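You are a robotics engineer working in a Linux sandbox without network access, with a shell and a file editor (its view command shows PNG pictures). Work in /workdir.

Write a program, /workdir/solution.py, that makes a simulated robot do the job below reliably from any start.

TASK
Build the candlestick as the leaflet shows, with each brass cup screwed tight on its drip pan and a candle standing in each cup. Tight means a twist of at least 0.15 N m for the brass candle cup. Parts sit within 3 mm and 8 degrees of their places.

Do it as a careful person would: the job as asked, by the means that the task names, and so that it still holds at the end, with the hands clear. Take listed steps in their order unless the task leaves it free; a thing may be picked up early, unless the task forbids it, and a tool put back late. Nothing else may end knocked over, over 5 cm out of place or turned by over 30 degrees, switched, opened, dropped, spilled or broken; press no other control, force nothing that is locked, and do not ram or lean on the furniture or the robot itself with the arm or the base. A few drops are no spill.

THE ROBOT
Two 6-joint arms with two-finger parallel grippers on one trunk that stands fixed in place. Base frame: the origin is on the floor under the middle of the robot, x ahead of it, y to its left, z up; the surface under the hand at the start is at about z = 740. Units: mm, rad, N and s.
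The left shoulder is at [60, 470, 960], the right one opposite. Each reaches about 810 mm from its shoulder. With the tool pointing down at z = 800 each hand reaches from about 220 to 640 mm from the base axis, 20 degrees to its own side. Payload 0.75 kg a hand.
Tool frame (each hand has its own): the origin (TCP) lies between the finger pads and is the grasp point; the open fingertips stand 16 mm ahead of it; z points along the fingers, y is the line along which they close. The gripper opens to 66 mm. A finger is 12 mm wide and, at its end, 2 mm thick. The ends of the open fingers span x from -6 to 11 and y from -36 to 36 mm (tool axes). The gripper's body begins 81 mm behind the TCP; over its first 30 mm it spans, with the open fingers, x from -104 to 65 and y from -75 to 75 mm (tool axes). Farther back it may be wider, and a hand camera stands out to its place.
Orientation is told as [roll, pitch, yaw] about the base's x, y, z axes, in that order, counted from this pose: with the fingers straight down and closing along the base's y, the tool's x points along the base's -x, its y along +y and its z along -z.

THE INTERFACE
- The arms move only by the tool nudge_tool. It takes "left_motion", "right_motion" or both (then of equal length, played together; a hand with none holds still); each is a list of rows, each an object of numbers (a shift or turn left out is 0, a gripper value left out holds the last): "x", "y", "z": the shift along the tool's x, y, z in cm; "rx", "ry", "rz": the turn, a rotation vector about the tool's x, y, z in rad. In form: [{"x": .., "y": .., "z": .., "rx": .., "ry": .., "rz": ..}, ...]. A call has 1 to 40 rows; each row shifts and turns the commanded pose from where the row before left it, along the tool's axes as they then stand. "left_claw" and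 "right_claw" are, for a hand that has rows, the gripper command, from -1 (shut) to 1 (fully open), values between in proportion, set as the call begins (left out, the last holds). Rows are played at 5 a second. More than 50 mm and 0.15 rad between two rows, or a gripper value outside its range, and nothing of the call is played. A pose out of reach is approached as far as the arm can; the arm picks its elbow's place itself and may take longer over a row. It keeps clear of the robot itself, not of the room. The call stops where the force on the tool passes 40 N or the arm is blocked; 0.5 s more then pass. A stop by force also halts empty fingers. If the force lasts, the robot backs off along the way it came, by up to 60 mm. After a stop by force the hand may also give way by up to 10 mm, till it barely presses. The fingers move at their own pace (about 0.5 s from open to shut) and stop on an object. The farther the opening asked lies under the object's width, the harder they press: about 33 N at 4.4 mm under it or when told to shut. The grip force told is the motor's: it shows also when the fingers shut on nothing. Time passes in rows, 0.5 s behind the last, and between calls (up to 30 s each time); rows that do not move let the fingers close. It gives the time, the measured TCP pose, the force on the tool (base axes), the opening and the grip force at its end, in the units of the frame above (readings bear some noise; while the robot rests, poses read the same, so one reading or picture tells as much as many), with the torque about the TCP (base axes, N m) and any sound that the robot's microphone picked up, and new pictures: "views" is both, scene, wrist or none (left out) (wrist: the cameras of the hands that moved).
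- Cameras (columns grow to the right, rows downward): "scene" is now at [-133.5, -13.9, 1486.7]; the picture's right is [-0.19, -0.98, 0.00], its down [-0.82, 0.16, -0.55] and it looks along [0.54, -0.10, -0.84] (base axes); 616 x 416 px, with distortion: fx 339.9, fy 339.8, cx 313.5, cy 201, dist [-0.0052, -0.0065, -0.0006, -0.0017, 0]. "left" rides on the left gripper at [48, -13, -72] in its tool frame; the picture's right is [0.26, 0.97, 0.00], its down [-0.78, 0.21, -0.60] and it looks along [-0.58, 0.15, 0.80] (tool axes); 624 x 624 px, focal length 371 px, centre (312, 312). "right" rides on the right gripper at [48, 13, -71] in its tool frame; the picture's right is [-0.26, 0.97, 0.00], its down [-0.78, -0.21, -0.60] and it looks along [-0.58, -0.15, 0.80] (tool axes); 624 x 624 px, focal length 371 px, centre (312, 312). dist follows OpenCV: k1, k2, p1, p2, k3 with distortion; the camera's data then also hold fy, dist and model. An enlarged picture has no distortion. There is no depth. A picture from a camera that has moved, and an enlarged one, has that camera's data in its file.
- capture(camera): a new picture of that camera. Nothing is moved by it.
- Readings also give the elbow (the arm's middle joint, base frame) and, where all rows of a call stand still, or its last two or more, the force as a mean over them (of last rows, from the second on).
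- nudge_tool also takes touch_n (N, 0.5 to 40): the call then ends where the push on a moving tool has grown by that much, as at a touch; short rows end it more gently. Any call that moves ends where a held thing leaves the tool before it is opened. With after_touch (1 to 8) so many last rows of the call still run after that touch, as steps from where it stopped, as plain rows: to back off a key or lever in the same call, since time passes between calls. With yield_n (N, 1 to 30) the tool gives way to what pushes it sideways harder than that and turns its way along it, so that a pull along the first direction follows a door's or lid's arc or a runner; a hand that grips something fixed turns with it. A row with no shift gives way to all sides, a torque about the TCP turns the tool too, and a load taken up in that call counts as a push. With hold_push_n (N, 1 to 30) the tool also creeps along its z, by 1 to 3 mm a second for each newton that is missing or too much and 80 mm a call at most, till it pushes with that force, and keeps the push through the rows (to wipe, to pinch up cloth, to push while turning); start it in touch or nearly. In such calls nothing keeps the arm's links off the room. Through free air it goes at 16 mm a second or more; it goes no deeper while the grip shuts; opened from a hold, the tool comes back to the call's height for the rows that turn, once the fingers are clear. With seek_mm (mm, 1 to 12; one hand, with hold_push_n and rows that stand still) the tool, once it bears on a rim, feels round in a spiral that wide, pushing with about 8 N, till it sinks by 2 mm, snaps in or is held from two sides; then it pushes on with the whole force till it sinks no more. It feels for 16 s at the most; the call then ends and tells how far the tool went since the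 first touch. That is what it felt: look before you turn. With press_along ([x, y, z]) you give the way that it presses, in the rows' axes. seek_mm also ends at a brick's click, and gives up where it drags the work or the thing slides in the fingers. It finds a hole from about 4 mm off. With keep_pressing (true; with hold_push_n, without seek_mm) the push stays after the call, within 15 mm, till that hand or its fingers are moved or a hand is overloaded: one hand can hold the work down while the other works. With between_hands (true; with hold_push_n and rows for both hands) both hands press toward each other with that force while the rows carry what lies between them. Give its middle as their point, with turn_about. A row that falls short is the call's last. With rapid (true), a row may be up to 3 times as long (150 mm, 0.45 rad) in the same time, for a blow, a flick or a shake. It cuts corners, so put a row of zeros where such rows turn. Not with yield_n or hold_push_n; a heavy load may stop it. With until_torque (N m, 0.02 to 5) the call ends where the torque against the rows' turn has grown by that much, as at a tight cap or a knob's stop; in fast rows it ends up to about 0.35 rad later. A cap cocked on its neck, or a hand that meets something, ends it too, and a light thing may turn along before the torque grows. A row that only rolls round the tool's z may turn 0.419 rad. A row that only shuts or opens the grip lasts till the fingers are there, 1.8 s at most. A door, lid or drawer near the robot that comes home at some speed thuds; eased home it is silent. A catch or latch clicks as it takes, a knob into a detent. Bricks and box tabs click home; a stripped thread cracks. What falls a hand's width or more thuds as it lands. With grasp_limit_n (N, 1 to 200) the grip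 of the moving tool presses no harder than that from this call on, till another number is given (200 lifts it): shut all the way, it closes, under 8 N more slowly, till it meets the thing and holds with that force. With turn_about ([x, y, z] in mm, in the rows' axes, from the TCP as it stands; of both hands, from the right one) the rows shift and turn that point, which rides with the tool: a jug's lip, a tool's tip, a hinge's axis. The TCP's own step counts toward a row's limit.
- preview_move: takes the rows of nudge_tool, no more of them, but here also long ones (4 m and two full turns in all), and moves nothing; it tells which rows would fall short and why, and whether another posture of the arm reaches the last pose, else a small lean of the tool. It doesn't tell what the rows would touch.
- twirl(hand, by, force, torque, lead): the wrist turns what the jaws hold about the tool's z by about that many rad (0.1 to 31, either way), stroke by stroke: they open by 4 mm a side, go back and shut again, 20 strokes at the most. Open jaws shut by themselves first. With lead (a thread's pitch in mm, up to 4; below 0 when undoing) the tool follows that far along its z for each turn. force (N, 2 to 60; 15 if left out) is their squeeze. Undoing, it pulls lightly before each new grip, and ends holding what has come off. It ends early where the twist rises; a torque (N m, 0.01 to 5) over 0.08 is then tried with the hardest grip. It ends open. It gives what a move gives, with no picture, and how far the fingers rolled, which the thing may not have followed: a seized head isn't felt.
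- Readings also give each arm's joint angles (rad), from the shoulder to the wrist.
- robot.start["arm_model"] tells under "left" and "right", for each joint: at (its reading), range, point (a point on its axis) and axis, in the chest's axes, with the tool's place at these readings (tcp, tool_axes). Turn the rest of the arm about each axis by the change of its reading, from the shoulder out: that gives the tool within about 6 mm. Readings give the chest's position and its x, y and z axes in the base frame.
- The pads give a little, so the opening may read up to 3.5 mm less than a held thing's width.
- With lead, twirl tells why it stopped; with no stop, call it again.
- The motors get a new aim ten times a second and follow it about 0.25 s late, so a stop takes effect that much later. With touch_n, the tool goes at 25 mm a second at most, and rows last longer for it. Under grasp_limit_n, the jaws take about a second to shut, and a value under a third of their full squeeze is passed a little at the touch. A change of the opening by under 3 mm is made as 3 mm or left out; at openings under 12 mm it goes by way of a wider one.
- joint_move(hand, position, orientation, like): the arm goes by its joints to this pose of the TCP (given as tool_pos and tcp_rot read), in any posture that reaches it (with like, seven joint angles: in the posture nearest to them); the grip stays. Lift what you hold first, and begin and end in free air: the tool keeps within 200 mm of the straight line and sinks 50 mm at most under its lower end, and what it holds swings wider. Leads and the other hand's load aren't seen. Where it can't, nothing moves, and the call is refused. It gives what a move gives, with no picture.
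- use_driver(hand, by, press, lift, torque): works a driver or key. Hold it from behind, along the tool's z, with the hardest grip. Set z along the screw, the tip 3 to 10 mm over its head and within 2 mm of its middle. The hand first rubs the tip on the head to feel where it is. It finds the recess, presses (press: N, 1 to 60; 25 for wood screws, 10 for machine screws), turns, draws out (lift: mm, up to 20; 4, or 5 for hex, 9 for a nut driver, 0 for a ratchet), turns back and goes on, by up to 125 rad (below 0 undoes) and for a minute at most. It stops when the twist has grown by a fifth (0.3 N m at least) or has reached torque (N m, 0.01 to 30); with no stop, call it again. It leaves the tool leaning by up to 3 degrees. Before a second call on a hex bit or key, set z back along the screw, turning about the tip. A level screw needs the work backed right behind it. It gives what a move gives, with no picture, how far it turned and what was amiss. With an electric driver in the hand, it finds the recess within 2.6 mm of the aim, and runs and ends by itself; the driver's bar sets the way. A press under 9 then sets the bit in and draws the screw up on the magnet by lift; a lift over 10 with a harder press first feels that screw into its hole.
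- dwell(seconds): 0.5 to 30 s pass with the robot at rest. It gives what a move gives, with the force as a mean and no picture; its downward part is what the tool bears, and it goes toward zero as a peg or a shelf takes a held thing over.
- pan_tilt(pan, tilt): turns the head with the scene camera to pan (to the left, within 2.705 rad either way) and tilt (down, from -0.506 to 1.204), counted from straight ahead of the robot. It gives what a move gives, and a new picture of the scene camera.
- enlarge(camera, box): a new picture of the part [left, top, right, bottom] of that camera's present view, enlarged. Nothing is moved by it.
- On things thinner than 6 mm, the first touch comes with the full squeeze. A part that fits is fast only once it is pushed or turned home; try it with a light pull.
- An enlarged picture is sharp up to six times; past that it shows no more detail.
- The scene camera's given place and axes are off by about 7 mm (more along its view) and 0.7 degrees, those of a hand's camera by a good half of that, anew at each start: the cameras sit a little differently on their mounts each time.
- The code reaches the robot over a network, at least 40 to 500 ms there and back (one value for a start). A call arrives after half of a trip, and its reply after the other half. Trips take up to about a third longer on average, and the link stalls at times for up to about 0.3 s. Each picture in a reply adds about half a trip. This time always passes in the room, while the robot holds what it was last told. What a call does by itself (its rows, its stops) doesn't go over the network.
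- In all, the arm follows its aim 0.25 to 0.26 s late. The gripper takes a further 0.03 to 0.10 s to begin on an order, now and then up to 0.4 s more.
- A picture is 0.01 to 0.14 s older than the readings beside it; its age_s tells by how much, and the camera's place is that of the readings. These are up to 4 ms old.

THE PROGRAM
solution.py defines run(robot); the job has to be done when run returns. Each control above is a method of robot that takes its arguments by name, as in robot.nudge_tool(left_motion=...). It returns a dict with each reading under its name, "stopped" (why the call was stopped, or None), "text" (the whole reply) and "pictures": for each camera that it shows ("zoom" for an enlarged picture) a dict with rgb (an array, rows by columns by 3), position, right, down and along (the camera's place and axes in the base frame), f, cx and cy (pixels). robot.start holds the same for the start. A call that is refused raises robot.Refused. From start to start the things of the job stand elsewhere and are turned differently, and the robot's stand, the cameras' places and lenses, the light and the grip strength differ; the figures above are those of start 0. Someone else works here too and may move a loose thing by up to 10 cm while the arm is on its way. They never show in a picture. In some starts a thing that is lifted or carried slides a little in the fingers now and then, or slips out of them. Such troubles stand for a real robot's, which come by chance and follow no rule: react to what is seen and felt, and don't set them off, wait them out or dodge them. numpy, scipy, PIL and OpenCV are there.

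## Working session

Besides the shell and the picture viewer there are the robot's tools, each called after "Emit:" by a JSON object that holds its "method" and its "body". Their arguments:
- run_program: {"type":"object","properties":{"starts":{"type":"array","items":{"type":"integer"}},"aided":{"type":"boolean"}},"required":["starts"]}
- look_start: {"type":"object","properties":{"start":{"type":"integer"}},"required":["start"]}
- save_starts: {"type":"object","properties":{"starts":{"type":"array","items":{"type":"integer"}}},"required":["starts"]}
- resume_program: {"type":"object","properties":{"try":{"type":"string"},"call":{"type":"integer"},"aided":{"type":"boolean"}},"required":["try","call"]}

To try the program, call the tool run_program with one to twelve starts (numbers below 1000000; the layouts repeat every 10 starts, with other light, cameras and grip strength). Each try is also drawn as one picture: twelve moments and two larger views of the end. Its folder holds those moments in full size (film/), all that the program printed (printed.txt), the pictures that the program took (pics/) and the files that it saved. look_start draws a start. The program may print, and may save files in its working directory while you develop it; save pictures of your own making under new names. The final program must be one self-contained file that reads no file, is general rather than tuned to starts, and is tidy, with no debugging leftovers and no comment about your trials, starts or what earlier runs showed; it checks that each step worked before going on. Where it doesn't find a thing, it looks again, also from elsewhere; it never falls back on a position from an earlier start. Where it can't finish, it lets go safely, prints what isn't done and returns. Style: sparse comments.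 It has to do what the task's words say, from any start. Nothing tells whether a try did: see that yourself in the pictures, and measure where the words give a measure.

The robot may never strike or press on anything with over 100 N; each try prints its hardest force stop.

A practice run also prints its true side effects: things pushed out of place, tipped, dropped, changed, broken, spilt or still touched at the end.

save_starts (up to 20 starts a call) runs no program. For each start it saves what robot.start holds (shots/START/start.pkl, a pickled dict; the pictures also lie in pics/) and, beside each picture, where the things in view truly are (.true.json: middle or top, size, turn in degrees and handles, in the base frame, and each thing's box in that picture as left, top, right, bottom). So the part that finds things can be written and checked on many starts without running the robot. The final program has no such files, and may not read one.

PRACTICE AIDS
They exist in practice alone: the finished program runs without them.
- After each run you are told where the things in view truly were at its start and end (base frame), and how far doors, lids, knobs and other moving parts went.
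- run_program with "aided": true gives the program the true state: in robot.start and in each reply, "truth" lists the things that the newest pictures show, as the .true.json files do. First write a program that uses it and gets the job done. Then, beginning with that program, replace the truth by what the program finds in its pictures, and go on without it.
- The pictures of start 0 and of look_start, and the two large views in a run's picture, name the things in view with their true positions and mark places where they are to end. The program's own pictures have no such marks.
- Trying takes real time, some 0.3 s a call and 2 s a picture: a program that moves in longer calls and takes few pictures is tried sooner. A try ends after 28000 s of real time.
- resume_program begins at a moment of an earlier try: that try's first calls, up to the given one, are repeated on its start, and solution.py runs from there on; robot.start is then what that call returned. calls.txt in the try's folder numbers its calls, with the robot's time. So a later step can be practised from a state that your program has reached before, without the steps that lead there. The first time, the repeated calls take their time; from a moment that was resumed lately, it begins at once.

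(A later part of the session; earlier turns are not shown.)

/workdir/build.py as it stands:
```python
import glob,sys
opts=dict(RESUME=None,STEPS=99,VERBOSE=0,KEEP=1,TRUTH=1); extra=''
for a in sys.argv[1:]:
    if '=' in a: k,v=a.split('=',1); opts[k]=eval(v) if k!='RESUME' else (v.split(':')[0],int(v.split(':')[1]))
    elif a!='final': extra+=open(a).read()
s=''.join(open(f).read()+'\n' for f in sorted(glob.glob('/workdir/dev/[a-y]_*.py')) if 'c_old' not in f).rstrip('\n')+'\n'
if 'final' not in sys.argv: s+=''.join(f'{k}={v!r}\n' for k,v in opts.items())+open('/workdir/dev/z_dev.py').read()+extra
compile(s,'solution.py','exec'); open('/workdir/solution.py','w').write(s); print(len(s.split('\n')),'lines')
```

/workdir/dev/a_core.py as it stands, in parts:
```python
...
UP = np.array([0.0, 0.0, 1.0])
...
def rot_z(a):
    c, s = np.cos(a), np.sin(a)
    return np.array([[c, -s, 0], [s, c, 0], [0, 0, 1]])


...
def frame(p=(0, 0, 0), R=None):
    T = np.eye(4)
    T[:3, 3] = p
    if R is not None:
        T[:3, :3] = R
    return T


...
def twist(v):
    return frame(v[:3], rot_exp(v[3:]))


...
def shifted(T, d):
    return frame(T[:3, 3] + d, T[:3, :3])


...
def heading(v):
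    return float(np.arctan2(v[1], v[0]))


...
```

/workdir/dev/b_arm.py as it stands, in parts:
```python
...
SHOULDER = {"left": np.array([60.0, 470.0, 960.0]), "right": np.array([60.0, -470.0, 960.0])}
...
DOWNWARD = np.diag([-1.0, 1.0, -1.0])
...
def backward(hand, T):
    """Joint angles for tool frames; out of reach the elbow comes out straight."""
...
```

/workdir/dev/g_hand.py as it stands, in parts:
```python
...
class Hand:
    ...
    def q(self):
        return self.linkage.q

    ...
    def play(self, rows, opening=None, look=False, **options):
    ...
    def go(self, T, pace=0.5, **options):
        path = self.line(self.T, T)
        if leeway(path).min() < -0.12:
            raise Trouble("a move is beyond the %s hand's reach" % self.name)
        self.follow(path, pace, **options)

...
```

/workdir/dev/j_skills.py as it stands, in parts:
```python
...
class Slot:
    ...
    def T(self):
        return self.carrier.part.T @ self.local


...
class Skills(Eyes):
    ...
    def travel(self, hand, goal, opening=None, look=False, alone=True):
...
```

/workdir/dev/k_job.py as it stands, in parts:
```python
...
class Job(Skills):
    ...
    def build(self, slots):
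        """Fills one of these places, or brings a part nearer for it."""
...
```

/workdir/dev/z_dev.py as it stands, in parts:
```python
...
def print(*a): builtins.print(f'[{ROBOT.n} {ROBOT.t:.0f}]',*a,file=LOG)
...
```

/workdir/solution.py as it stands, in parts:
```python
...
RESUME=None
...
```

View /workdir/m.png

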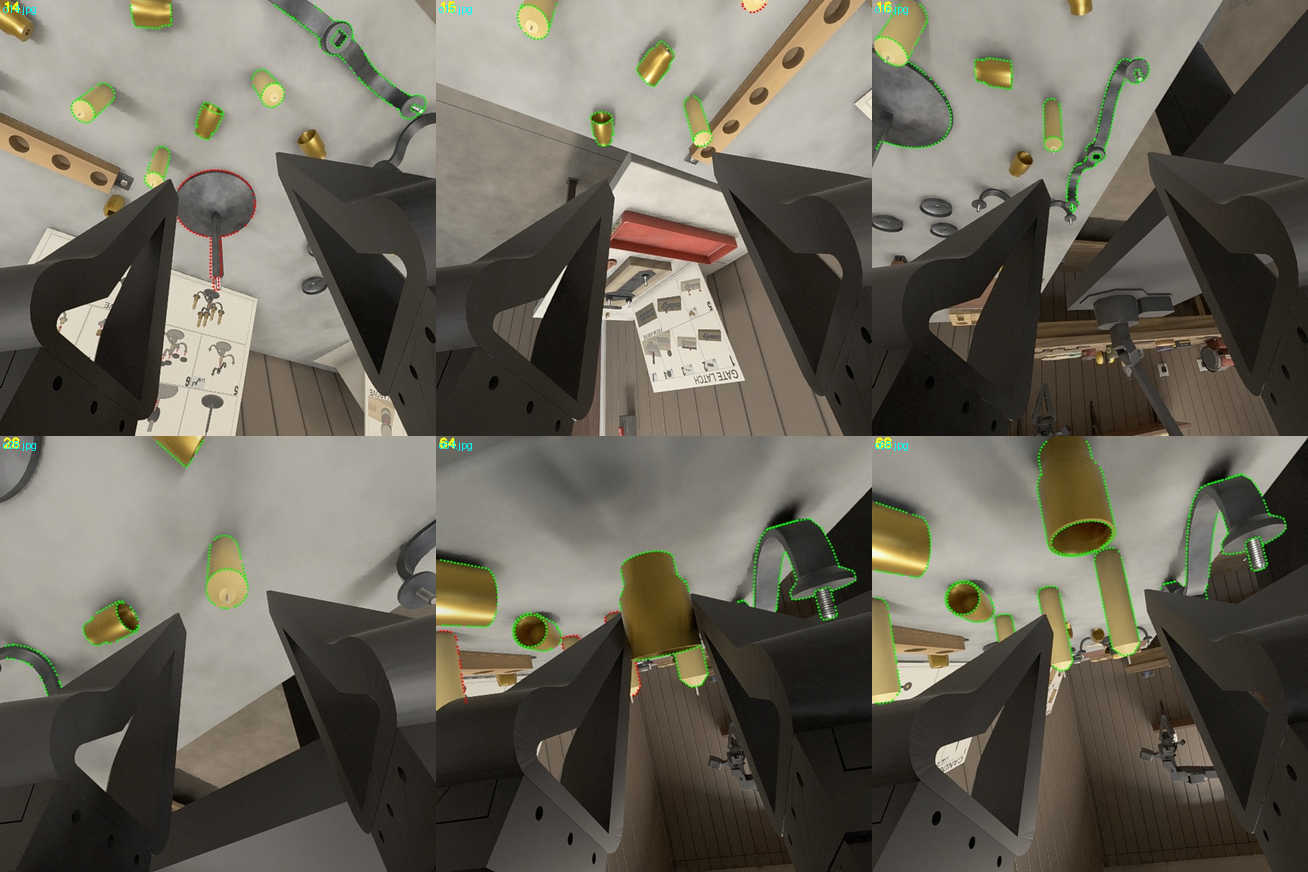

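```bash
cd /workdir; python3 build.py STEPS=14 VERBOSE=1 RESUME=011_start0:82; tail -3 runs/011_start0/calls.txt | cut -c1-200
```

```text
1880 lines
80 197.5 s nudge_tool
81 200.2 s nudge_tool
82 202.0 s nudge_tool
```

Emit:
{"method": "resume_program", "body": {"try": "011_start0", "call": 82, "aided": true}}

```text
start 0: the program ran to its end; ended at 502 s after 138 calls; force stops 0; side effects: none; picture: runs/012_start0/film.png
truly, at the start (base frame, mm): candlestick foot middle [556.0, -28.0, 819.0], turned -9.0 degrees; iron ball middle [675.0, -402.0, 760.0], turned 21.0 degrees; long candle arm middle [310.0, -45.0, 769.0], turned -90.0 degrees; brass spacer middle [622.0, -162.0, 757.0], turned -176.0 degrees; short candle arm middle [377.0, 124.0, 767.0], turned 175.0 degrees; drip pan middle [345.0, 299.0, 745.0], turned 69.0 degrees; beeswax candle middle [377.0, -75.0, 779.0], turned -37.0 degrees; drip pan middle [626.0, 253.0, 745.0], turned -19.0 degrees; beeswax candle middle [344.0, -313.0, 779.0], turned 104.0 degrees; drip pan middle [529.0, 264.0, 745.0], turned 25.0 degrees; beeswax candle middle [526.0, -342.0, 779.0], turned -162.0 degrees; drip pan middle [387.0, 200.0, 745.0], turned 64.0 degrees; beeswax candle middle [481.0, -221.0, 779.0], turned -45.0 degrees; drip pan middle [534.0, 181.0, 745.0], turned -3.0 degrees; beeswax candle middle [517.0, -134.0, 779.0], turned -18.0 degrees; brass candle cup middle [404.0, 29.0, 753.0], turned -19.0 degrees
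truly, at the end (base frame, mm): candlestick foot middle [333.0, -55.0, 819.0], turned 3.0 degrees; iron ball middle [333.0, -56.0, 782.0], turned 4.0 degrees; long candle arm middle [281.0, -268.0, 769.0], turned -90.0 degrees; brass spacer middle [622.0, -162.0, 757.0], turned -176.0 degrees; short candle arm middle [377.0, 124.0, 767.0], turned 175.0 degrees; drip pan middle [345.0, 299.0, 745.0], turned 69.0 degrees; beeswax candle middle [407.0, -269.0, 779.0], turned -128.0 degrees; drip pan middle [626.0, 253.0, 745.0], turned -19.0 degrees; beeswax candle middle [344.0, -313.0, 779.0], turned 104.0 degrees; drip pan middle [529.0, 264.0, 745.0], turned 25.0 degrees; beeswax candle middle [526.0, -342.0, 779.0], turned -162.0 degrees; drip pan middle [387.0, 200.0, 745.0], turned 64.0 degrees; beeswax candle middle [481.0, -221.0, 779.0], turned -45.0 degrees; drip pan middle [534.0, 181.0, 745.0], turned -3.0 degrees; beeswax candle middle [517.0, -134.0, 779.0], turned -18.0 degrees; brass candle cup middle [444.0, 57.0, 757.0], turned 119.0 degrees
calls 220 cpu 6
```

```bash
cd /workdir; grep -v "^\[[0-9 ]*\]     mv" runs/012_start0/log.txt | cut -c1-150 | head -48; echo ....; awk '/PICK .* foot/{f=1} f' runs/012_start0/log.txt | cut -c1-220
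```

```text
[82 202] STEP cpu 1
[82 202] PICK right cup rest 1 [ 446.3 -416.8  753.5] tilt 0 q [ 0.1 -0.9  1.8 -0.   0.7  1.3]
[84 213]   look r cup0.98/102 d[0.2 0.2 0.2] r[-0. -0. -0.] cup0.84
[88 219]   centre 0.37
[89 220]   grip 0 -> 25.1 31.8
[90 222] DOWN [ 451.  -394.8  753.3] rest 1
[91 228]   look r cup0.72/70 d[ 0.  -0.3  1.3] r[ 0.3  0.  -0. ] cup0.78 lon0.00! can0.00! can0.00! cup0.85 can1.00 can1.00
[94 235]   grip 39.8 -> 39.8 0.0
[95 236]   look r cup0.88/98 d[1.  0.5 0.3] r[ 0.  -0.  -0.1] cup0.81 lon0.00! can0.00! can0.00! cup0.77 can1.00 can1.00
[95 236] STEP cpu 2
[95 236] PICK right cup rest 1 [ 452.2 -410.4  753.3] tilt 46 q [-0.2 -0.7  1.7  0.9  1.1 -2.5]
[96 240]   look r cup0.82/129 d[ 0.3 -0.   0.6] r[ 0.1 -0.1  0. ] cup0.84 lon0.69! can0.96 can1.00 cup0.74 can0.96 can1.00
[100 246]   centre 0.59
[101 248]   grip 0 -> 26.2 33.2
[102 250] DOWN [ 451. -412.  740.] rest 0
[103 257]   look r cup0.92/92 d[ 0.1 -0.7  0.7] r[-0.3  0.1 -0.1] can0.94 lon0.00! cup0.94 can1.00 cup0.86
[106 262]   grip 41.2 -> 41.2 0.0
[107 264]   look r cup0.89/119 d[-0.3  0.6  0.1] r[-0. -0. -0.] can0.93 lon0.65! cup0.91 can0.98 cup0.81 can1.00
[107 264] STEP cpu 2
[107 264] PICK right cup rest 1 [ 454.5 -102.6  753.4] tilt 46 q [ 1.  -0.6  1.6 -1.5  0.6  2.2]
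[108 271]   look r cup0.97/154 d[-0.3  0.   0.3] r[ 0.  -0.1  0. ] foo0.89 can0.98 can0.93 spa0.00!
[115 280]   centre 0.86
[116 282]   grip 0 -> 26.6 33.1
[117 284] DOWN [ 451. -142.  740.] rest 0
[118 291]   look r cup0.82/85 d[-0.  -0.   0.4] r[-0.6  0.2  0.3] can0.94 can0.97
[121 297]   grip 41.6 -> 41.5 0.0
[122 298]   look r cup0.88/113 d[0.1 0.5 0. ] r[ 0.  -0.1 -0. ] foo0.76! can1.00 can0.95 can0.96 spa0.88
[122 298] STEP cpu 3
[122 298] PICK right cup rest 1 [ 467.5 -313.9  753.5] tilt 46 q [ 0.  -0.7  1.8  1.2  0.9  0.7]
[123 308]   look r cup0.98/79 d[0.1 0.1 0.2] r[-0.  -0.  -0.1] can1.00 lon0.00! can0.97 cup0.72 can0.92! can1.00 cup0.00!
[130 317]   centre 1.02
[131 319]   grip 0 -> 26.4 33.5
[132 320] DOWN [ 523. -412.  740.] rest 0
[133 328]   look r cup0.98/58 d[ 0.2 -1.2  0.1] r[-0.2 -0.7  0.6] cup0.83 can0.93 can0.95 can0.95 can1.00 spa0.00! cup0.00!
[136 334]   grip 41.2 -> 41.2 0.1
[137 336]   look r cup0.84/107 d[0.3 0.7 0.2] r[-0.1 -0.1 -0. ] cup0.87 can0.96 lon0.00! can1.00 can0.97 can1.00 cup0.00!
[137 336] STEP cpu 4
[137 336] PICK right foot rest 0 [565.6 -24.5 818.8] tilt 36 q [ 0.7 -0.4  0.8  0.2  0.6 -0.2]
[138 343]   look r foo0.87/161 d[-1.  -0.3  0.4] r[-0.1 -0.2 29.9] e[ 8.5  3.6 -0.1]y-1 can0.97 pan0.91
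[138 343] STEP cpu 4
[138 343] PICK right foot rest 0 [564.5 -24.4 818.9] tilt 36 q [ 0.6 -0.3  0.6  0.5  1.   2.1]
[139 352]   look r foo0.98/111 d[-0.2 -0.6  0.3] r[-0.1 -0.1  0.5] e[7.9 3.3 0. ]y-1 can0.92 can0.94! spa0.00! cup0.00! cup0.97
[142 357]   centre 0.13
[143 358]   grip 0 -> 9.8 33.1
[145 367]   grip 24.8 -> 24.8 0.0
[146 368]   look r foo0.83/90 d[ 0.6  0.1 -0.2] r[-0.1 -0.1 -0. ] e[ 7.6  0.4 -0.3]y0 lon0.71! cup0.00!
[146 368] STEP cpu 4
[146 368] PICK right foot rest 0 [342.6 -53.6 818.7] tilt 20 q [ 0.9 -0.8  1.4  0.3  0.8 -0.9]
....
[137 336] PICK right foot rest 0 [565.6 -24.5 818.8] tilt 36 q [ 0.7 -0.4  0.8  0.2  0.6 -0.2]
[138 343]     mv r [541.2 -61.1 825.4] miss [ 2.4 -4.5 -4.1] F [1.7 1.5 2.8] w 36.3 
[138 343]   look r foo0.87/161 d[-1.  -0.3  0.4] r[-0.1 -0.2 29.9] e[ 8.5  3.6 -0.1]y-1 can0.97 pan0.91
[138 343] STEP cpu 4
[138 343] PICK right foot rest 0 [564.5 -24.4 818.9] tilt 36 q [ 0.6 -0.3  0.6  0.5  1.   2.1]
[139 352]     mv r [562.6 -68.8 846.9] miss [ 5.8 -3.   2.7] F [-12.5  -8.    2.4] w 36.3 
[139 352]   look r foo0.98/111 d[-0.2 -0.6  0.3] r[-0.1 -0.1  0.5] e[7.9 3.3 0. ]y-1 can0.92 can0.94! spa0.00! cup0.00! cup0.97
[140 354]     mv r [558.1 -62.  839.3] miss [ 0.3 -4.3 -2.2] F [-14.5  -9.4   1.4] w 36.3 
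[141 355]     mv r [562.7 -35.3 836.6] miss [ 0.8 -0.4 -0.8] F [-15.9  -9.8   1.5] w 36.3 
[142 357]     mv r [563.9 -24.7 830.1] miss [-0.  -0.1 -0.3] F [-16.  -11.1   1.1] w 36.3 
[142 357]   centre 0.13
[143 358]   grip 0 -> 9.8 33.1
[144 364]     mv r [342.  -53.8 828.7] miss [11.9 -4.1 -0.6] F [14.9  8.5 -8. ] w 9.8 contact
[145 367]   grip 24.8 -> 24.8 0.0
[146 368]     mv r [344.3 -94.3 843.3] miss [0.4 1.5 0.5] F [ 6.6  7.2 -5. ] w 24.8 
[146 368]   look r foo0.83/90 d[ 0.6  0.1 -0.2] r[-0.1 -0.1 -0. ] e[ 7.6  0.4 -0.3]y0 lon0.71! cup0.00!
[146 368] STEP cpu 4
[146 368] PICK right foot rest 0 [342.6 -53.6 818.7] tilt 20 q [ 0.9 -0.8  1.4  0.3  0.8 -0.9]
[147 377]     mv r [347.  -93.1 846.6] miss [1.6 2.3 2.8] F [1.7 1.  3.7] w 35.9 
[147 377]   look r foo0.82/140 d[ 0.3  0.2 -0.5] r[-0.1 -0.1 -0. ] e[ 7.7  0.7 -0.4]y0 sho0.95 cup0.00! pan0.95
[148 379]     mv r [342.7 -65.9 836. ] miss [-0.7 -2.1 -0.9] F [-5.4 -8.   0. ] w 35.9 
[149 380]     mv r [343.3 -54.7 830. ] miss [ 0.6 -1.4  0.1] F [-6.2 -8.8  2. ] w 35.9 
[150 382]     mv r [342.7 -54.1 829.9] miss [ 0.  -0.8 -0.4] F [-6.  -7.7  2.1] w 35.9 
[151 383]     mv r [342.7 -52.  830.2] miss [0.1 1.3 0.1] F [-4.  -4.4  1.9] w 35.9 
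[152 384]     mv r [342.3 -52.7 830. ] miss [-0.3  0.6  0.1] F [-4.8 -5.9  1.2] w 35.9 
[153 385]     mv r [342.5 -52.6 830. ] miss [-0.2  0.6  0.1] F [-4.9 -4.9  1.3] w 35.9 
[154 386]     mv r [342.8 -52.7 829.8] miss [ 0.   0.5 -0. ] F [-1.8 -1.6  1.5] w 35.9 
[154 386]   centre 0.57
[155 388]   grip 0 -> 9.8 32.8
[156 390]     mv r [340.7 -52.8 830.3] miss [10.6 -3.4  0.9] F [14.6 10.4 -5.7] w 9.8 contact
[157 392]   grip 24.8 -> 24.8 0.1
[158 394]     mv r [342.5 -95.1 845. ] miss [-0.2  0.3  1. ] F [ 8.4  8.2 -2.8] w 24.8 
[158 394]   look r foo0.74/125 d[ 1.5  0.1 -0.3] r[-0.1 -0.1 -1. ] e[ 7.2  1.1 -0.3]y0 sho0.94 cup0.00!
[158 394] STEP cpu 4
[158 394] PICK right foot rest 0 [342.2 -52.9 818.7] tilt 20 q [ 0.9 -0.8  1.4  0.3  0.8 -0.9]
[159 396]     mv r [344.4 -94.8 843.4] miss [-0.7 -0.1 -0.5] F [-6.7 -6.7  1. ] w 35.9 
[159 396]   look r foo0.84/144 d[ 0.2  0.1 -0.1] r[-0.  -0.1  0. ] e[ 7.1  1.2 -0.4]y0 sho0.90 cup0.00! pan0.95
[160 398]     mv r [343.  -63.8 835.8] miss [ 0.1 -0.5 -1. ] F [-6.  -7.8  1.4] w 35.9 
[161 399]     mv r [343.1 -51.4 829.4] miss [ 1.   1.3 -0.5] F [-6.5 -8.1  0.7] w 35.9 
[162 400]     mv r [341.8 -52.9 828.9] miss [-0.4 -0.3 -0.1] F [-5.6 -6.9  1.2] w 35.9 
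[162 400]   centre 0.58
[163 402]   grip 0 -> 9.8 33.0
[164 403]     mv r [341.4 -52.6 828.6] miss [11.3 -3.  -0.2] F [15.4 10.2 -5.3] w 9.8 contact
[165 405]   grip 24.8 -> 24.8 0.0
[166 407]     mv r [344.9 -93.6 843.3] miss [0.9 1.4 0.9] F [ 6.3  8.6 -2.1] w 24.8 
[166 407]   look r foo0.79/134 d[ 0.3 -0.3 -0.4] r[-0.1 -0.1 -0.3] e[ 7.7  1.2 -0.4]y1 sho0.89 cup0.00! pan0.91
[166 407] STEP cpu 5
[166 407] PICK right foot rest 0 [341.7 -52.8 818.6] tilt 20 q [ 0.9 -0.8  1.4  0.3  0.8 -0.9]
[167 408]     mv r [343.3 -95.5 843.3] miss [-1.6 -0.8 -0.7] F [ 7.   8.1 -2.9] w 35.9 
[167 408]   look r foo0.77/131 d[ 0.1  0.1 -0.2] r[-0. -0.  0.] e[ 7.7  1.2 -0.4]y1 sho0.94 cup0.00!
[168 410]     mv r [341.  -64.5 836.5] miss [-1.5 -1.3 -0.3] F [-5.8 -8.4  1. ] w 35.9 
[169 412]     mv r [342.9 -53.1 830.6] miss [ 1.3 -0.3  0.7] F [-5.2 -8.8  2.8] w 35.9 
[170 413]     mv r [342.3 -52.4 830.5] miss [ 0.6  0.3 -0.1] F [-2.9 -4.   0.9] w 35.9 
[171 414]     mv r [340.7 -53.  830.4] miss [-1.  -0.3 -0. ] F [-7.4 -8.   1.5] w 35.9 
[172 416]     mv r [342.  -52.3 830.6] miss [0.4 0.4 0.1] F [-4.9 -5.7  1.3] w 35.9 
[172 416]   centre 0.55
[173 417]   grip 0 -> 9.8 33.1
[174 419]     mv r [340.7 -52.2 830.8] miss [10.8 -3.5  0.6] F [15.3  9.9 -3.2] w 9.8 contact
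[175 421]   grip 24.8 -> 24.8 0.1
[176 423]     mv r [343.1 -94.7 844.7] miss [ 0.7 -0.   0.3] F [ 6.2  8.8 -2.9] w 24.8 
[176 423]   look r foo0.79/136 d[ 1.1 -0.4 -0.4] r[-0.1 -0.1 -0.9] e[ 7.9  1.6 -0.4]y1 sho0.92 cup0.00!
[176 423] STEP cpu 5
[176 423] PICK right foot rest 0 [341.9 -53.4 818.6] tilt 20 q [ 0.9 -0.8  1.4  0.3  0.8 -0.9]
[177 425]     mv r [343.5 -95.9 844.4] miss [-1.1 -0.6  0.5] F [-7.1 -6.6  0.1] w 35.9 
[177 425]   look r foo0.77/128 d[ 0.1  0.1 -0.1] r[-0.  -0.1  0. ] e[ 7.9  1.7 -0.4]y1 sho0.93 cup0.00!
[178 427]     mv r [342.1 -63.6 836.9] miss [-0.4  0.2  0.1] F [-7.5 -8.2  0.7] w 35.9 
[179 428]     mv r [341.9 -53.2 829.6] miss [ 0.1  0.1 -0.3] F [-5.4 -7.9  2.8] w 35.9 
[179 428]   centre 0.11
[180 430]   grip 0 -> 9.8 33.2
[181 431]     mv r [340.2 -53.1 829.3] miss [10.1 -4.  -0.4] F [13.7 10.  -7. ] w 9.8 contact
[182 434]   grip 24.8 -> 24.8 0.1
[183 435]     mv r [344.6 -94.5 843.2] miss [ 2.3  0.8 -0.2] F [ 7.8  9.2 -3.2] w 24.8 
[183 435]   look r foo0.82/138 d[ 0.4 -0.1 -0.4] r[-0.1 -0.1 -0.1] e[ 7.5  1.2 -0.4]y1 sho0.91 cup0.00! pan0.91
[183 435] STEP cpu 5
[183 435] PICK right ball rest 0 [ 687.2 -399.2  760. ] tilt 20 q [ 0.1 -0.4  0.8  0.1  0.9 -0.3]
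[184 442]     mv r [ 682.7 -399.1  811.9] miss [-1.2  1.2 -1.6] F [-16.6  -1.3   2.2] w 57.8 
[184 442]   look r bal0.92/105 d[-0.3  1.4  0.2] r[ 0.  -0.   2.5] e[11.8  3.9  0. ]y0
[185 444]     mv r [ 684.9 -396.6  776. ] miss [ 1.2  2.8 -0.4] F [-12.2  -1.5   2.6] w 57.8 
[186 445]     mv r [ 679.3 -395.8  765.2] miss [-4.4  3.5 -4.1] F [4.6 0.  2.9] w 57.8 
[187 447]     mv r [ 681.4 -397.5  763.3] miss [-2.   1.9 -2.9] F [2.4 0.5 3.5] w 57.8 
[188 448]     mv r [ 682.8 -399.2  761.9] miss [-0.7  0.2 -2. ] F [0.5 0.6 1.4] w 57.8 
[189 449]     mv r [ 682.3 -399.2  761.6] miss [-1.2  0.2 -0.5] F [-12.8  -0.1   2.4] w 57.8 
[190 450]     mv r [ 682.6 -399.5  761.7] miss [-0.9 -0.1 -0.3] F [-11.9  -0.6   3.6] w 57.8 
[191 452]     mv r [ 683.1 -399.6  761.6] miss [-0.4 -0.2 -0.4] F [-14.9  -1.3   2.9] w 57.8 
[191 452]   centre 0.46
[192 454]   grip 0 -> 38.9 33.1
[193 456]     mv r [ 681.  -400.3  786.5] miss [-2.6 -0.9 -5.1] F [ 1.2  0.7 -9. ] w 38.9 
[193 456] FIT ball [340.6 -53.8 761.9]
[194 460]     mv r [373.  -53.1 941.8] miss [ 2.3 -1.7  0.8] F [ 8.4 12.1 -4. ] w 38.7 
[194 460]   look r bal0.79/67 d[-1.  -0.2  1.3] r[-0.  -0.1  0.1] e[ 6.7  2.  -1.2]y1t1 foo0.82/37 d[-0.7  0.3 -0.2] r[ 0.  -0.1 -0. ] e[ 6.9  1.4 -0.4]y1 sho0.95 cup0.81 cup0.81 can1.00 can0.00! can0.99
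[195 462]     mv r [339.4 -50.9 937.6] miss [2.4 2.8 1.1] F [ 6.9 12.4 -3.5] w 38.7 
[196 464]     mv r [335.5 -55.  923. ] miss [-1.5 -1.4 -4.6] F [1.5 0.6 0.5] w 38.7 
[196 464]   look r bal0.80/65 d[-0.3 -0.   0.2] r[-0.  0. -0.] e[ 6.7  2.1 -1. ]y-0 foo0.97/67 d[ 0.1 -0.1 -0.1] r[-0.  -0.  -0.4] e[ 6.9  1.5 -0.4]y1 sho0.97 cup0.93 cup0.86 can1.00 can0.00! can1.00
[197 465]     mv r [335.8 -54.6 919.4] miss [-1.4 -1.  -1.5] F [ -6.7 -10.7  -3.2] w 38.7 
[198 467]     mv r [337.8 -53.7 919. ] miss [ 0.6 -0.2 -0.8] F [-5.1 -9.2 -2.5] w 38.7 
[199 468]     mv r [339.2 -52.9 919.6] miss [1.9 0.5 0.7] F [-4.1 -7.8 -2.6] w 38.7 
[200 469]     mv r [338.4 -54.2 919.5] miss [ 1.1 -0.8  0.4] F [-2.4 -6.5 -2.4] w 38.7 
[201 470]     mv r [337.2 -52.9 919.5] miss [-0.1  0.4  0.2] F [-4.1 -7.  -2.7] w 38.7 
[202 471]     mv r [336.6 -52.8 919.4] miss [-0.6  0.5 -0. ] F [-3.3 -5.5 -4. ] w 38.7 
[202 471]   centre 0.82
[203 473]     mv r [339.5 -50.5 908.9] miss [2.1 3.1 0.5] F [0.7 2.2 2. ] w 38.7 contact
[203 473]   height 126.9 lateral [-3.   2.4]
[204 475]     mv r [340.5 -50.5 899.5] miss [ 2.9  3.  12.2] F [-3.   0.5 18.7] w 38.2 contact
[204 475]   height 117.5 lateral [-3.1  3.7]
[205 477]     mv r [336.2 -52.  940.5] miss [-0.9  1.6  1.1] F [ 0.1 -1.2 -8.9] w 38.1 
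[206 478]     mv r [370.8 -51.2 935.6] miss [-0.3  0.1 -3.8] F [ -6.9 -11.8  -4.9] w 38.1 
[206 478]   look r bal0.74/61 d[-0.7 -0.8  3. ] r[-2.   0.8  0.5] e[ 6.6  1.6 -0.4]y0t3 foo0.88/44 d[-0.   0.3 -0.1] r[ 0.  -0.   0.1] e[ 6.9  1.6 -0.4]y1 sho0.96 cup0.87 cup0.81 can1.00 can1.00! can0.99
[207 480]     mv r [338.2 -50.2 938.6] miss [0.5 2.8 5.3] F [ 6.5 12.5 -3.2] w 38.1 
[208 482]     mv r [337.4 -52.5 925.2] miss [-0.3  0.6  0.8] F [1.2 0.7 1. ] w 38.1 
[208 482]   look r bal0.73/59 d[-0.2  0.2 -0.2] r[ 0.3  0.7 -0.1] e[ 6.2  1.5 -1. ]y-0t2 foo0.95/69 d[-0.  -0.2 -0.1] r[-0.  -0.  -0.1] e[ 6.9  1.5 -0.4]y1 sho0.95 cup0.93 cup0.86 can1.00 can0.00! can0.98
[209 484]     mv r [338.4 -53.6 917.5] miss [ 0.7 -0.3 -0.5] F [ 0.2 -1.   0.4] w 38.1 
[210 485]     mv r [337.9 -53.7 917. ] miss [ 0.1 -0.4 -0.4] F [ 0.   0.6 -0.3] w 38.1 
[211 486]     mv r [337.5 -53.6 916.5] miss [-0.3 -0.3 -0.5] F [ 0.5 -0.1  0.4] w 38.1 
[212 487]     mv r [337.8 -53.  916.5] miss [ 0.   0.3 -0.1] F [2.  1.5 0.6] w 38.1 
[213 489]     mv r [337.5 -54.1 915.1] miss [-0.3 -0.8 -1.4] F [-0.1 -0.3 -1.2] w 38.1 
[214 490]     mv r [338.3 -52.2 915.3] miss [0.6 1.1 0.1] F [1.1 3.1 0.2] w 38.1 
[214 490]   centre 1.34
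[215 492]     mv r [337.1 -54.7 906.7] miss [-0.7 -1.4  1.1] F [0.6 1.5 0.6] w 38.1 contact
[215 492]   height 127.5 lateral [ 1.4 -0.7]
[216 494]     mv r [337.3 -54.1 886.4] miss [-0.5 -0.8  1.9] F [1.5 2.8 1.4] w 38.1 contact
[216 494]   height 107.3 lateral [ 0.8 -0.5]
[217 496]     mv r [337.9 -53.9 821.9] miss [-0.2 -0.5  2.8] F [0.4 3.  1.2] w 38.1 contact
[217 496]   height 42.7 lateral [ 0.5 -0.2]
[218 498]   grip 53.1 -> 53.1 0.2
[219 500]     mv r [341.  -54.  846.8] miss [3.5 0.2 3.5] F [-0.5 -0.1 -6.2] w 53.1 
[219 500]   look r bal0.00!/0 d[ 0.4 -0.2 -0.5] r[-0.  -0.  -0.5] e[ 7.4  2.3 -0.2]y-1 foo0.89 sho0.80! cup1.00! cup1.00 can0.97 can0.00! pan0.00!
[220 502]     mv r [337.4 -54.4 930.2] miss [-0.1 -0.2  2.5] F [ 1.5  1.9 -4.2] w 53.1 
[220 502] f not job.step(): break
           ~~~~~~~~^^
  File "solution.py", line 1820, in g
    r=f(self,*a,**k)
  File "solution.py", line 1775, in step
    self.build([slot for slot in open_slots if slot.kind is open_slots[0].kind])
    ~~~~~~~~~~^^^^^^^^^^^^^^^^^^^^^^^^^^^^^^^^^^^^^^^^^^^^^^^^^^^^^^^^^^^^^^^^^^
  File "solution.py", line 1762, in build
    (self.screw_on if kind is CUP else self.fit_on)(hand, slot, spin)
    ~~~~~~~~~~~~~~~~~~~~~~~~~~~~~~~~~~~~~~~~~~~~~~~^^^^^^^^^^^^^^^^^^
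  File "solution.py", line 1820, in g
    r=f(self,*a,**k)
  File "solution.py", line 1470, in fit_on
    self.settle(hand, part, slot, spin)
    ~~~~~~~~~~~^^^^^^^^^^^^^^^^^^^^^^^^
  File "solution.py", line 1820, in g
    r=f(self,*a,**k)
  File "solution.py", line 1483, in settle
    raise Trouble("the %s does not sit in its place" % part.kind.name)
<run_path>.Trouble: the ball does not sit in its place
```

```bash
cd /workdir
cat > x1.py <<'E'
def main(job):
    h=job.hands[1]
    X=np.array([340,-50,930.]); G=frame(X,rot_z(heading(X-SHOULDER['right']))@DOWNWARD)
    job.travel(h,shifted(G,60*UP)); h.go(G)
    data=[]
    def call(tag,rows,**k):
        q0=h.q.copy(); p0=h.T[:3,3]
        for r in rows: h.command=h.command@twist(np.array([10*r.get(a,0) for a in 'xyz']+[r.get(a,0) for a in('rx','ry','rz')]))
        h.play(rows,**k)
        u=backward('right',h.command)
        print(tag,'dp',(h.T[:3,3]-p0)@G[:3,:3],'dq',1000*(h.q-q0),'u-q',1000*(u-h.q),np.array(h.reply['right_ft_force']))
    S={'z':0.0}
    for i in range(3): call('still',[S]*2)
    for i in range(6): call('tiny',[{'z':0.001},S])
    for i in range(6): call('z1',[{'z':0.1},S])
    for i in range(6): call('z1x5',[{'z':0.02}]*5+[S])
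    for i in range(4): call('z3x10',[{'z':0.03}]*10+[S])
    for i in range(5): call('z2touch',[{'z':0.2}],touch_n=10)
    for i in range(6): call('y.3',[{'y':0.03},S])
    for i in range(4): call('rz',[{'rz':0.02},S])
E
python3 build.py VERBOSE=0 RESUME=011_start0:16 x1.py
```

```text
1900 lines
```

Emit:
{"method": "resume_program", "body": {"try": "011_start0", "call": 16}}

```text
start 0: the program ran to its end; ended at 123 s after 42 calls; force stops 0; side effects: none; picture: runs/013_start0/film.png
truly, at the start (base frame, mm): candlestick foot middle [556.0, -28.0, 819.0], turned -9.0 degrees; iron ball middle [675.0, -402.0, 760.0], turned 21.0 degrees; long candle arm middle [310.0, -45.0, 769.0], turned -90.0 degrees; brass spacer middle [622.0, -162.0, 757.0], turned -176.0 degrees; short candle arm middle [377.0, 124.0, 767.0], turned 175.0 degrees; drip pan middle [345.0, 299.0, 745.0], turned 69.0 degrees; beeswax candle middle [377.0, -75.0, 779.0], turned -37.0 degrees; drip pan middle [626.0, 253.0, 745.0], turned -19.0 degrees; beeswax candle middle [344.0, -313.0, 779.0], turned 104.0 degrees; drip pan middle [529.0, 264.0, 745.0], turned 25.0 degrees; beeswax candle middle [526.0, -342.0, 779.0], turned -162.0 degrees; drip pan middle [387.0, 200.0, 745.0], turned 64.0 degrees; beeswax candle middle [481.0, -221.0, 779.0], turned -45.0 degrees; drip pan middle [534.0, 181.0, 745.0], turned -3.0 degrees; beeswax candle middle [517.0, -134.0, 779.0], turned -18.0 degrees; brass candle cup middle [404.0, 29.0, 753.0], turned -19.0 degrees
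truly, at the end (base frame, mm): candlestick foot middle [556.0, -28.0, 819.0], turned -9.0 degrees; long candle arm middle [310.0, -45.0, 769.0], turned -90.0 degrees; brass spacer middle [622.0, -162.0, 757.0], turned -176.0 degrees; short candle arm middle [377.0, 124.0, 767.0], turned 175.0 degrees; drip pan middle [345.0, 299.0, 745.0], turned 69.0 degrees; beeswax candle middle [377.0, -75.0, 779.0], turned -37.0 degrees; drip pan middle [626.0, 253.0, 745.0], turned -19.0 degrees; beeswax candle middle [344.0, -313.0, 779.0], turned 104.0 degrees; drip pan middle [529.0, 264.0, 745.0], turned 25.0 degrees; beeswax candle middle [526.0, -342.0, 779.0], turned -162.0 degrees; drip pan middle [387.0, 200.0, 745.0], turned 64.0 degrees; beeswax candle middle [481.0, -221.0, 779.0], turned -45.0 degrees; drip pan middle [534.0, 181.0, 745.0], turned -3.0 degrees; beeswax candle middle [517.0, -134.0, 779.0], turned -18.0 degrees; brass candle cup middle [404.0, 29.0, 753.0], turned -19.0 degrees; brass candle cup middle [382.0, -201.0, 753.0], turned 27.0 degrees
calls 58 cpu 1
```

```bash
cd /workdir; cat runs/013_start0/log.txt | cut -c1-200
```

```text
[19 64] still dp [0.1 0.1 0.4] dq [ 0.1  1.6 -1.4  0.1  1.8  0.1] u-q [ 1.9 12.4 -4.7  7.8  1.1  1.8] [ 0.6 -0.3  3.4]
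[20 65] still dp [ 0.1 -0.1  0.5] dq [-0.1  0.   1.6 -0.  -1.7 -0.1] u-q [ 2.  12.4 -6.4  7.8  2.8  1.8] [ 0.  -0.8  2.2]
[21 66] still dp [0.1 0.1 0.3] dq [ 0.1  1.6 -1.6  0.1  2.1  1.1] u-q [ 1.9 10.8 -4.8  7.7  0.7  0.8] [ 0.8 -1.8  2.8]
[22 68] tiny dp [0.1 0.2 0.2] dq [ 0.3 -0.3  1.2  0.  -0.9  0.3] u-q [ 1.5 11.1 -5.9  7.7  1.5  0.4] [-0.5 -0.7  1.5]
[23 69] tiny dp [0.1 0.1 0.3] dq [ 0.2  0.   1.   0.  -1.   0.2] u-q [ 1.4 11.1 -6.9  7.7  2.5  0.2] [-1.7 -1.1  2. ]
[24 70] tiny dp [ 0.2 -0.   0.4] dq [ 0.3  1.  -0.3 -0.9  1.3  0.4] u-q [ 1.1 10.1 -6.5  8.6  1.1 -0.2] [-0.3  0.   2. ]
[25 71] tiny dp [-0.  -0.   0.3] dq [ 0.   0.2  0.6 -0.  -0.9  0. ] u-q [ 1.1  9.9 -7.2  8.6  2.  -0.2] [-0.2 -0.8  2. ]
[26 72] tiny dp [ 0.2 -0.1  0.3] dq [-0.2 -0.4  1.7 -0.  -1.3 -0.2] u-q [ 1.3 10.3 -8.9  8.6  3.3 -0. ] [-0.6 -0.1  2.5]
[27 74] tiny dp [0.1 0.  0.2] dq [ 0.1 -0.4  1.3 -0.  -1.   0.1] u-q [  1.2  10.7 -10.2   8.6   4.2  -0.1] [-0.6 -0.6  2.9]
[28 75] z1 dp [-0.4  0.1  0.3] dq [ 0.1  0.4  0.3 -0.1 -2.7  0.2] u-q [ 1.1 10.9 -8.1  8.7  3.9 -0.3] [ 0.7 -0.2  3.1]
[29 76] z1 dp [0.  0.2 0.2] dq [-0.4  0.8 -0.6  2.   0.8 -0.7] u-q [ 1.4 10.7 -5.   6.6  0.1  0.4] [ 0.1 -0.4  3.3]
[30 77] z1 dp [-0.4  0.1  0.5] dq [ 0.1  2.1 -1.9  0.  -0.2  1.1] u-q [ 1.3  9.2 -0.7  6.6 -2.7 -0.6] [-1.1 -1.6  2.7]
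[31 79] z1 dp [0.1 0.  1.2] dq [ 0.1  0.4  3.4 -0.  -3.8  0.1] u-q [ 1.2  9.4 -1.8  6.6 -1.9 -0.8] [-1.5 -3.   1.9]
[32 80] z1 dp [-0.5  0.2  0.4] dq [ 0.4  2.1 -2.3  0.   0.2  0.4] u-q [ 0.8  7.9  2.9  6.6 -5.  -1.1] [-0.9 -2.6  3. ]
[33 81] z1 dp [-0.5  0.1  0.4] dq [ 0.3  0.   1.3 -0.1 -4.3  0.4] u-q [ 0.5  8.5  3.9  6.6 -3.7 -1.5] [1.2 1.9 2.1]
[34 83] z1x5 dp [-0.4 -0.   1.1] dq [ 0.1  0.6  2.6 -0.2 -5.3 -1.8] u-q [ 0.4  8.4  3.7  6.8 -1.4  0.4] [ 1.3 -0.2  3.2]
[35 85] z1x5 dp [0.2 0.1 1. ] dq [ 0.2  1.6  0.7  0.1 -0.3  0.2] u-q [ 0.2  7.5  5.3  6.7 -4.   0.2] [1.2 2.4 3.9]
[36 87] z1x5 dp [ 0.1 -0.1  0.9] dq [-0.1  0.4  2.4 -0.  -2.8 -0. ] u-q [ 0.3  7.8  5.2  6.7 -4.2  0.2] [3.  3.9 4.3]
[37 89] z1x5 dp [0.3 0.1 2.8] dq [-0.1  1.7  6.6  1.  -7.3 -0.1] u-q [0.4 6.7 0.9 5.7 0.2 0.4] [2.8 3.  3.4]
[38 91] z1x5 dp [0.1 0.  0.5] dq [ 0.4  2.2 -2.  -0.9  2.8  0.5] u-q [-0.1  5.2  5.2  6.6 -5.5 -0.1] [0.8 0.4 1.9]
[39 93] z1x5 dp [-0.4  0.   0.4] dq [ 0.   0.2  1.  -0.  -3.1  1.1] u-q [-0.1  5.6  6.4  6.6 -5.3 -1.1] [-2.  -4.7  2.9]
[40 96] z3x10 dp [-0.1  0.   2. ] dq [ 0.1  0.4  6.  -0.1 -8.5 -0.6] u-q [-0.4  7.3  7.1  6.7 -5.6 -0.5] [1.9 2.4 3. ]
[41 99] z3x10 dp [-0.7 -0.   2.7] dq [  0.    2.7   4.4  -0.1 -10.1   0.3] u-q [-0.5  6.7  9.2  6.8 -4.1 -0.7] [0.7 1.  3.7]
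[42 102] z3x10 dp [0.5 0.  3.1] dq [ 0.   1.6  7.8  0.  -8.4  1.2] u-q [-0.6  7.3  7.7  6.8 -4.3 -1.8] [1.1 2.  3.4]
[43 105] z3x10 dp [ 0.3 -0.2  3.9] dq [-0.5  3.8  6.8  0.  -8.6 -0.3] u-q [-0.2  5.8  7.2  6.7 -4.3 -1.5] [0.3 0.8 2.7]
[44 106] z2touch dp [-0.6  0.2  0.8] dq [ 0.4  0.   2.6 -0.2 -6.6 -0.4] u-q [-0.7  7.4  8.7  6.9 -3.3 -1.1] [1.6 2.7 3.3]
[45 107] z2touch dp [ 0.1 -0.2  2.1] dq [-0.4  1.6  4.5 -0.  -6.  -0.2] u-q [-0.3  7.5  8.2  6.9 -2.9 -0.8] [1.7 2.  3.5]
[46 108] z2touch dp [0.6 0.1 2.5] dq [ 0.1  1.6  5.9  0.1 -5.5  1.2] u-q [-0.5  7.6  6.3  6.8 -3.1 -1.9] [1.3 2.1 3.7]
[47 109] z2touch dp [0.1 0.2 1.6] dq [ 0.3  1.2  3.5 -0.  -4.6  0.4] u-q [-0.9  8.1  6.7  6.8 -4.1 -2.3] [0.1 0.8 3.5]
[48 110] z2touch dp [-0.1 -0.1  1.6] dq [-0.1  0.3  4.9 -0.1 -7.2  0. ] u-q [-0.8  9.5  5.7  6.9 -2.5 -2.4] [0.8 2.  4.9]
[49 112] y.3 dp [ 0.2 -0.1  0.5] dq [-0.2  2.1 -1.9  0.1  2.7 -1.3] u-q [ 0.   7.5  7.5  6.8 -5.2 -0.5] [0.9 1.9 4.2]
[50 113] y.3 dp [ 0.5 -0.2  0.4] dq [-0.4 -1.3  3.7 -0.  -2.4 -0.3] u-q [ 1.   8.8  3.8  6.9 -2.8  0.4] [0.9 1.1 2.9]
[51 114] y.3 dp [0.1 0.  0.3] dq [0.  0.5 0.1 0.  0.3 0. ] u-q [ 1.6  8.3  3.6  6.9 -3.1  1. ] [-1.  -2.9  2.4]
[52 115] y.3 dp [0.1 0.1 0.5] dq [ 0.2  0.3  1.2 -0.  -1.5  0.2] u-q [ 2.   8.   2.3  6.9 -1.6  1.4] [-1.  -2.3  1.8]
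[53 116] y.3 dp [0.1 0.  0.3] dq [ 0.1 -0.2  1.4 -0.  -1.2  0.1] u-q [ 2.5  8.3  0.9  7.  -0.4  1.9] [ 0.1 -1.7  1.6]
[54 118] y.3 dp [0.1 0.1 0.2] dq [ 0.1  1.5 -1.8  0.1  2.4  0.1] u-q [ 3.   6.8  2.7  6.9 -2.7  2.4] [-1.9 -3.3  2.3]
[55 119] rz dp [-0.2  0.3  0.2] dq [ 0.9  1.3 -1.6 -1.1  0.8 21.2] u-q [ 2.   5.5  4.3  8.  -3.6  1.2] [-2.8 -4.   1.5]
[56 120] rz dp [-0.   0.1  0.2] dq [ 0.1  0.5 -0.2 -0.3  0.2 17.1] u-q [ 1.9  5.   4.5  8.3 -3.7  4.1] [ 0.7 -0.3  3.3]
[57 121] rz dp [ 0.2 -0.1  0.3] dq [-0.5  0.   1.   0.8 -0.6 18.3] u-q [ 2.5  5.   3.5  7.5 -3.1  5.8] [ 0.6 -0.2  1.5]
[58 123] rz dp [0.3 0.5 0.4] dq [ 2.  -1.2  3.6 -2.9 -3.2 31.7] u-q [ 0.5  6.2 -0.1 10.4  0.1 -5.9] [-3.8 -6.2  0.2]
```

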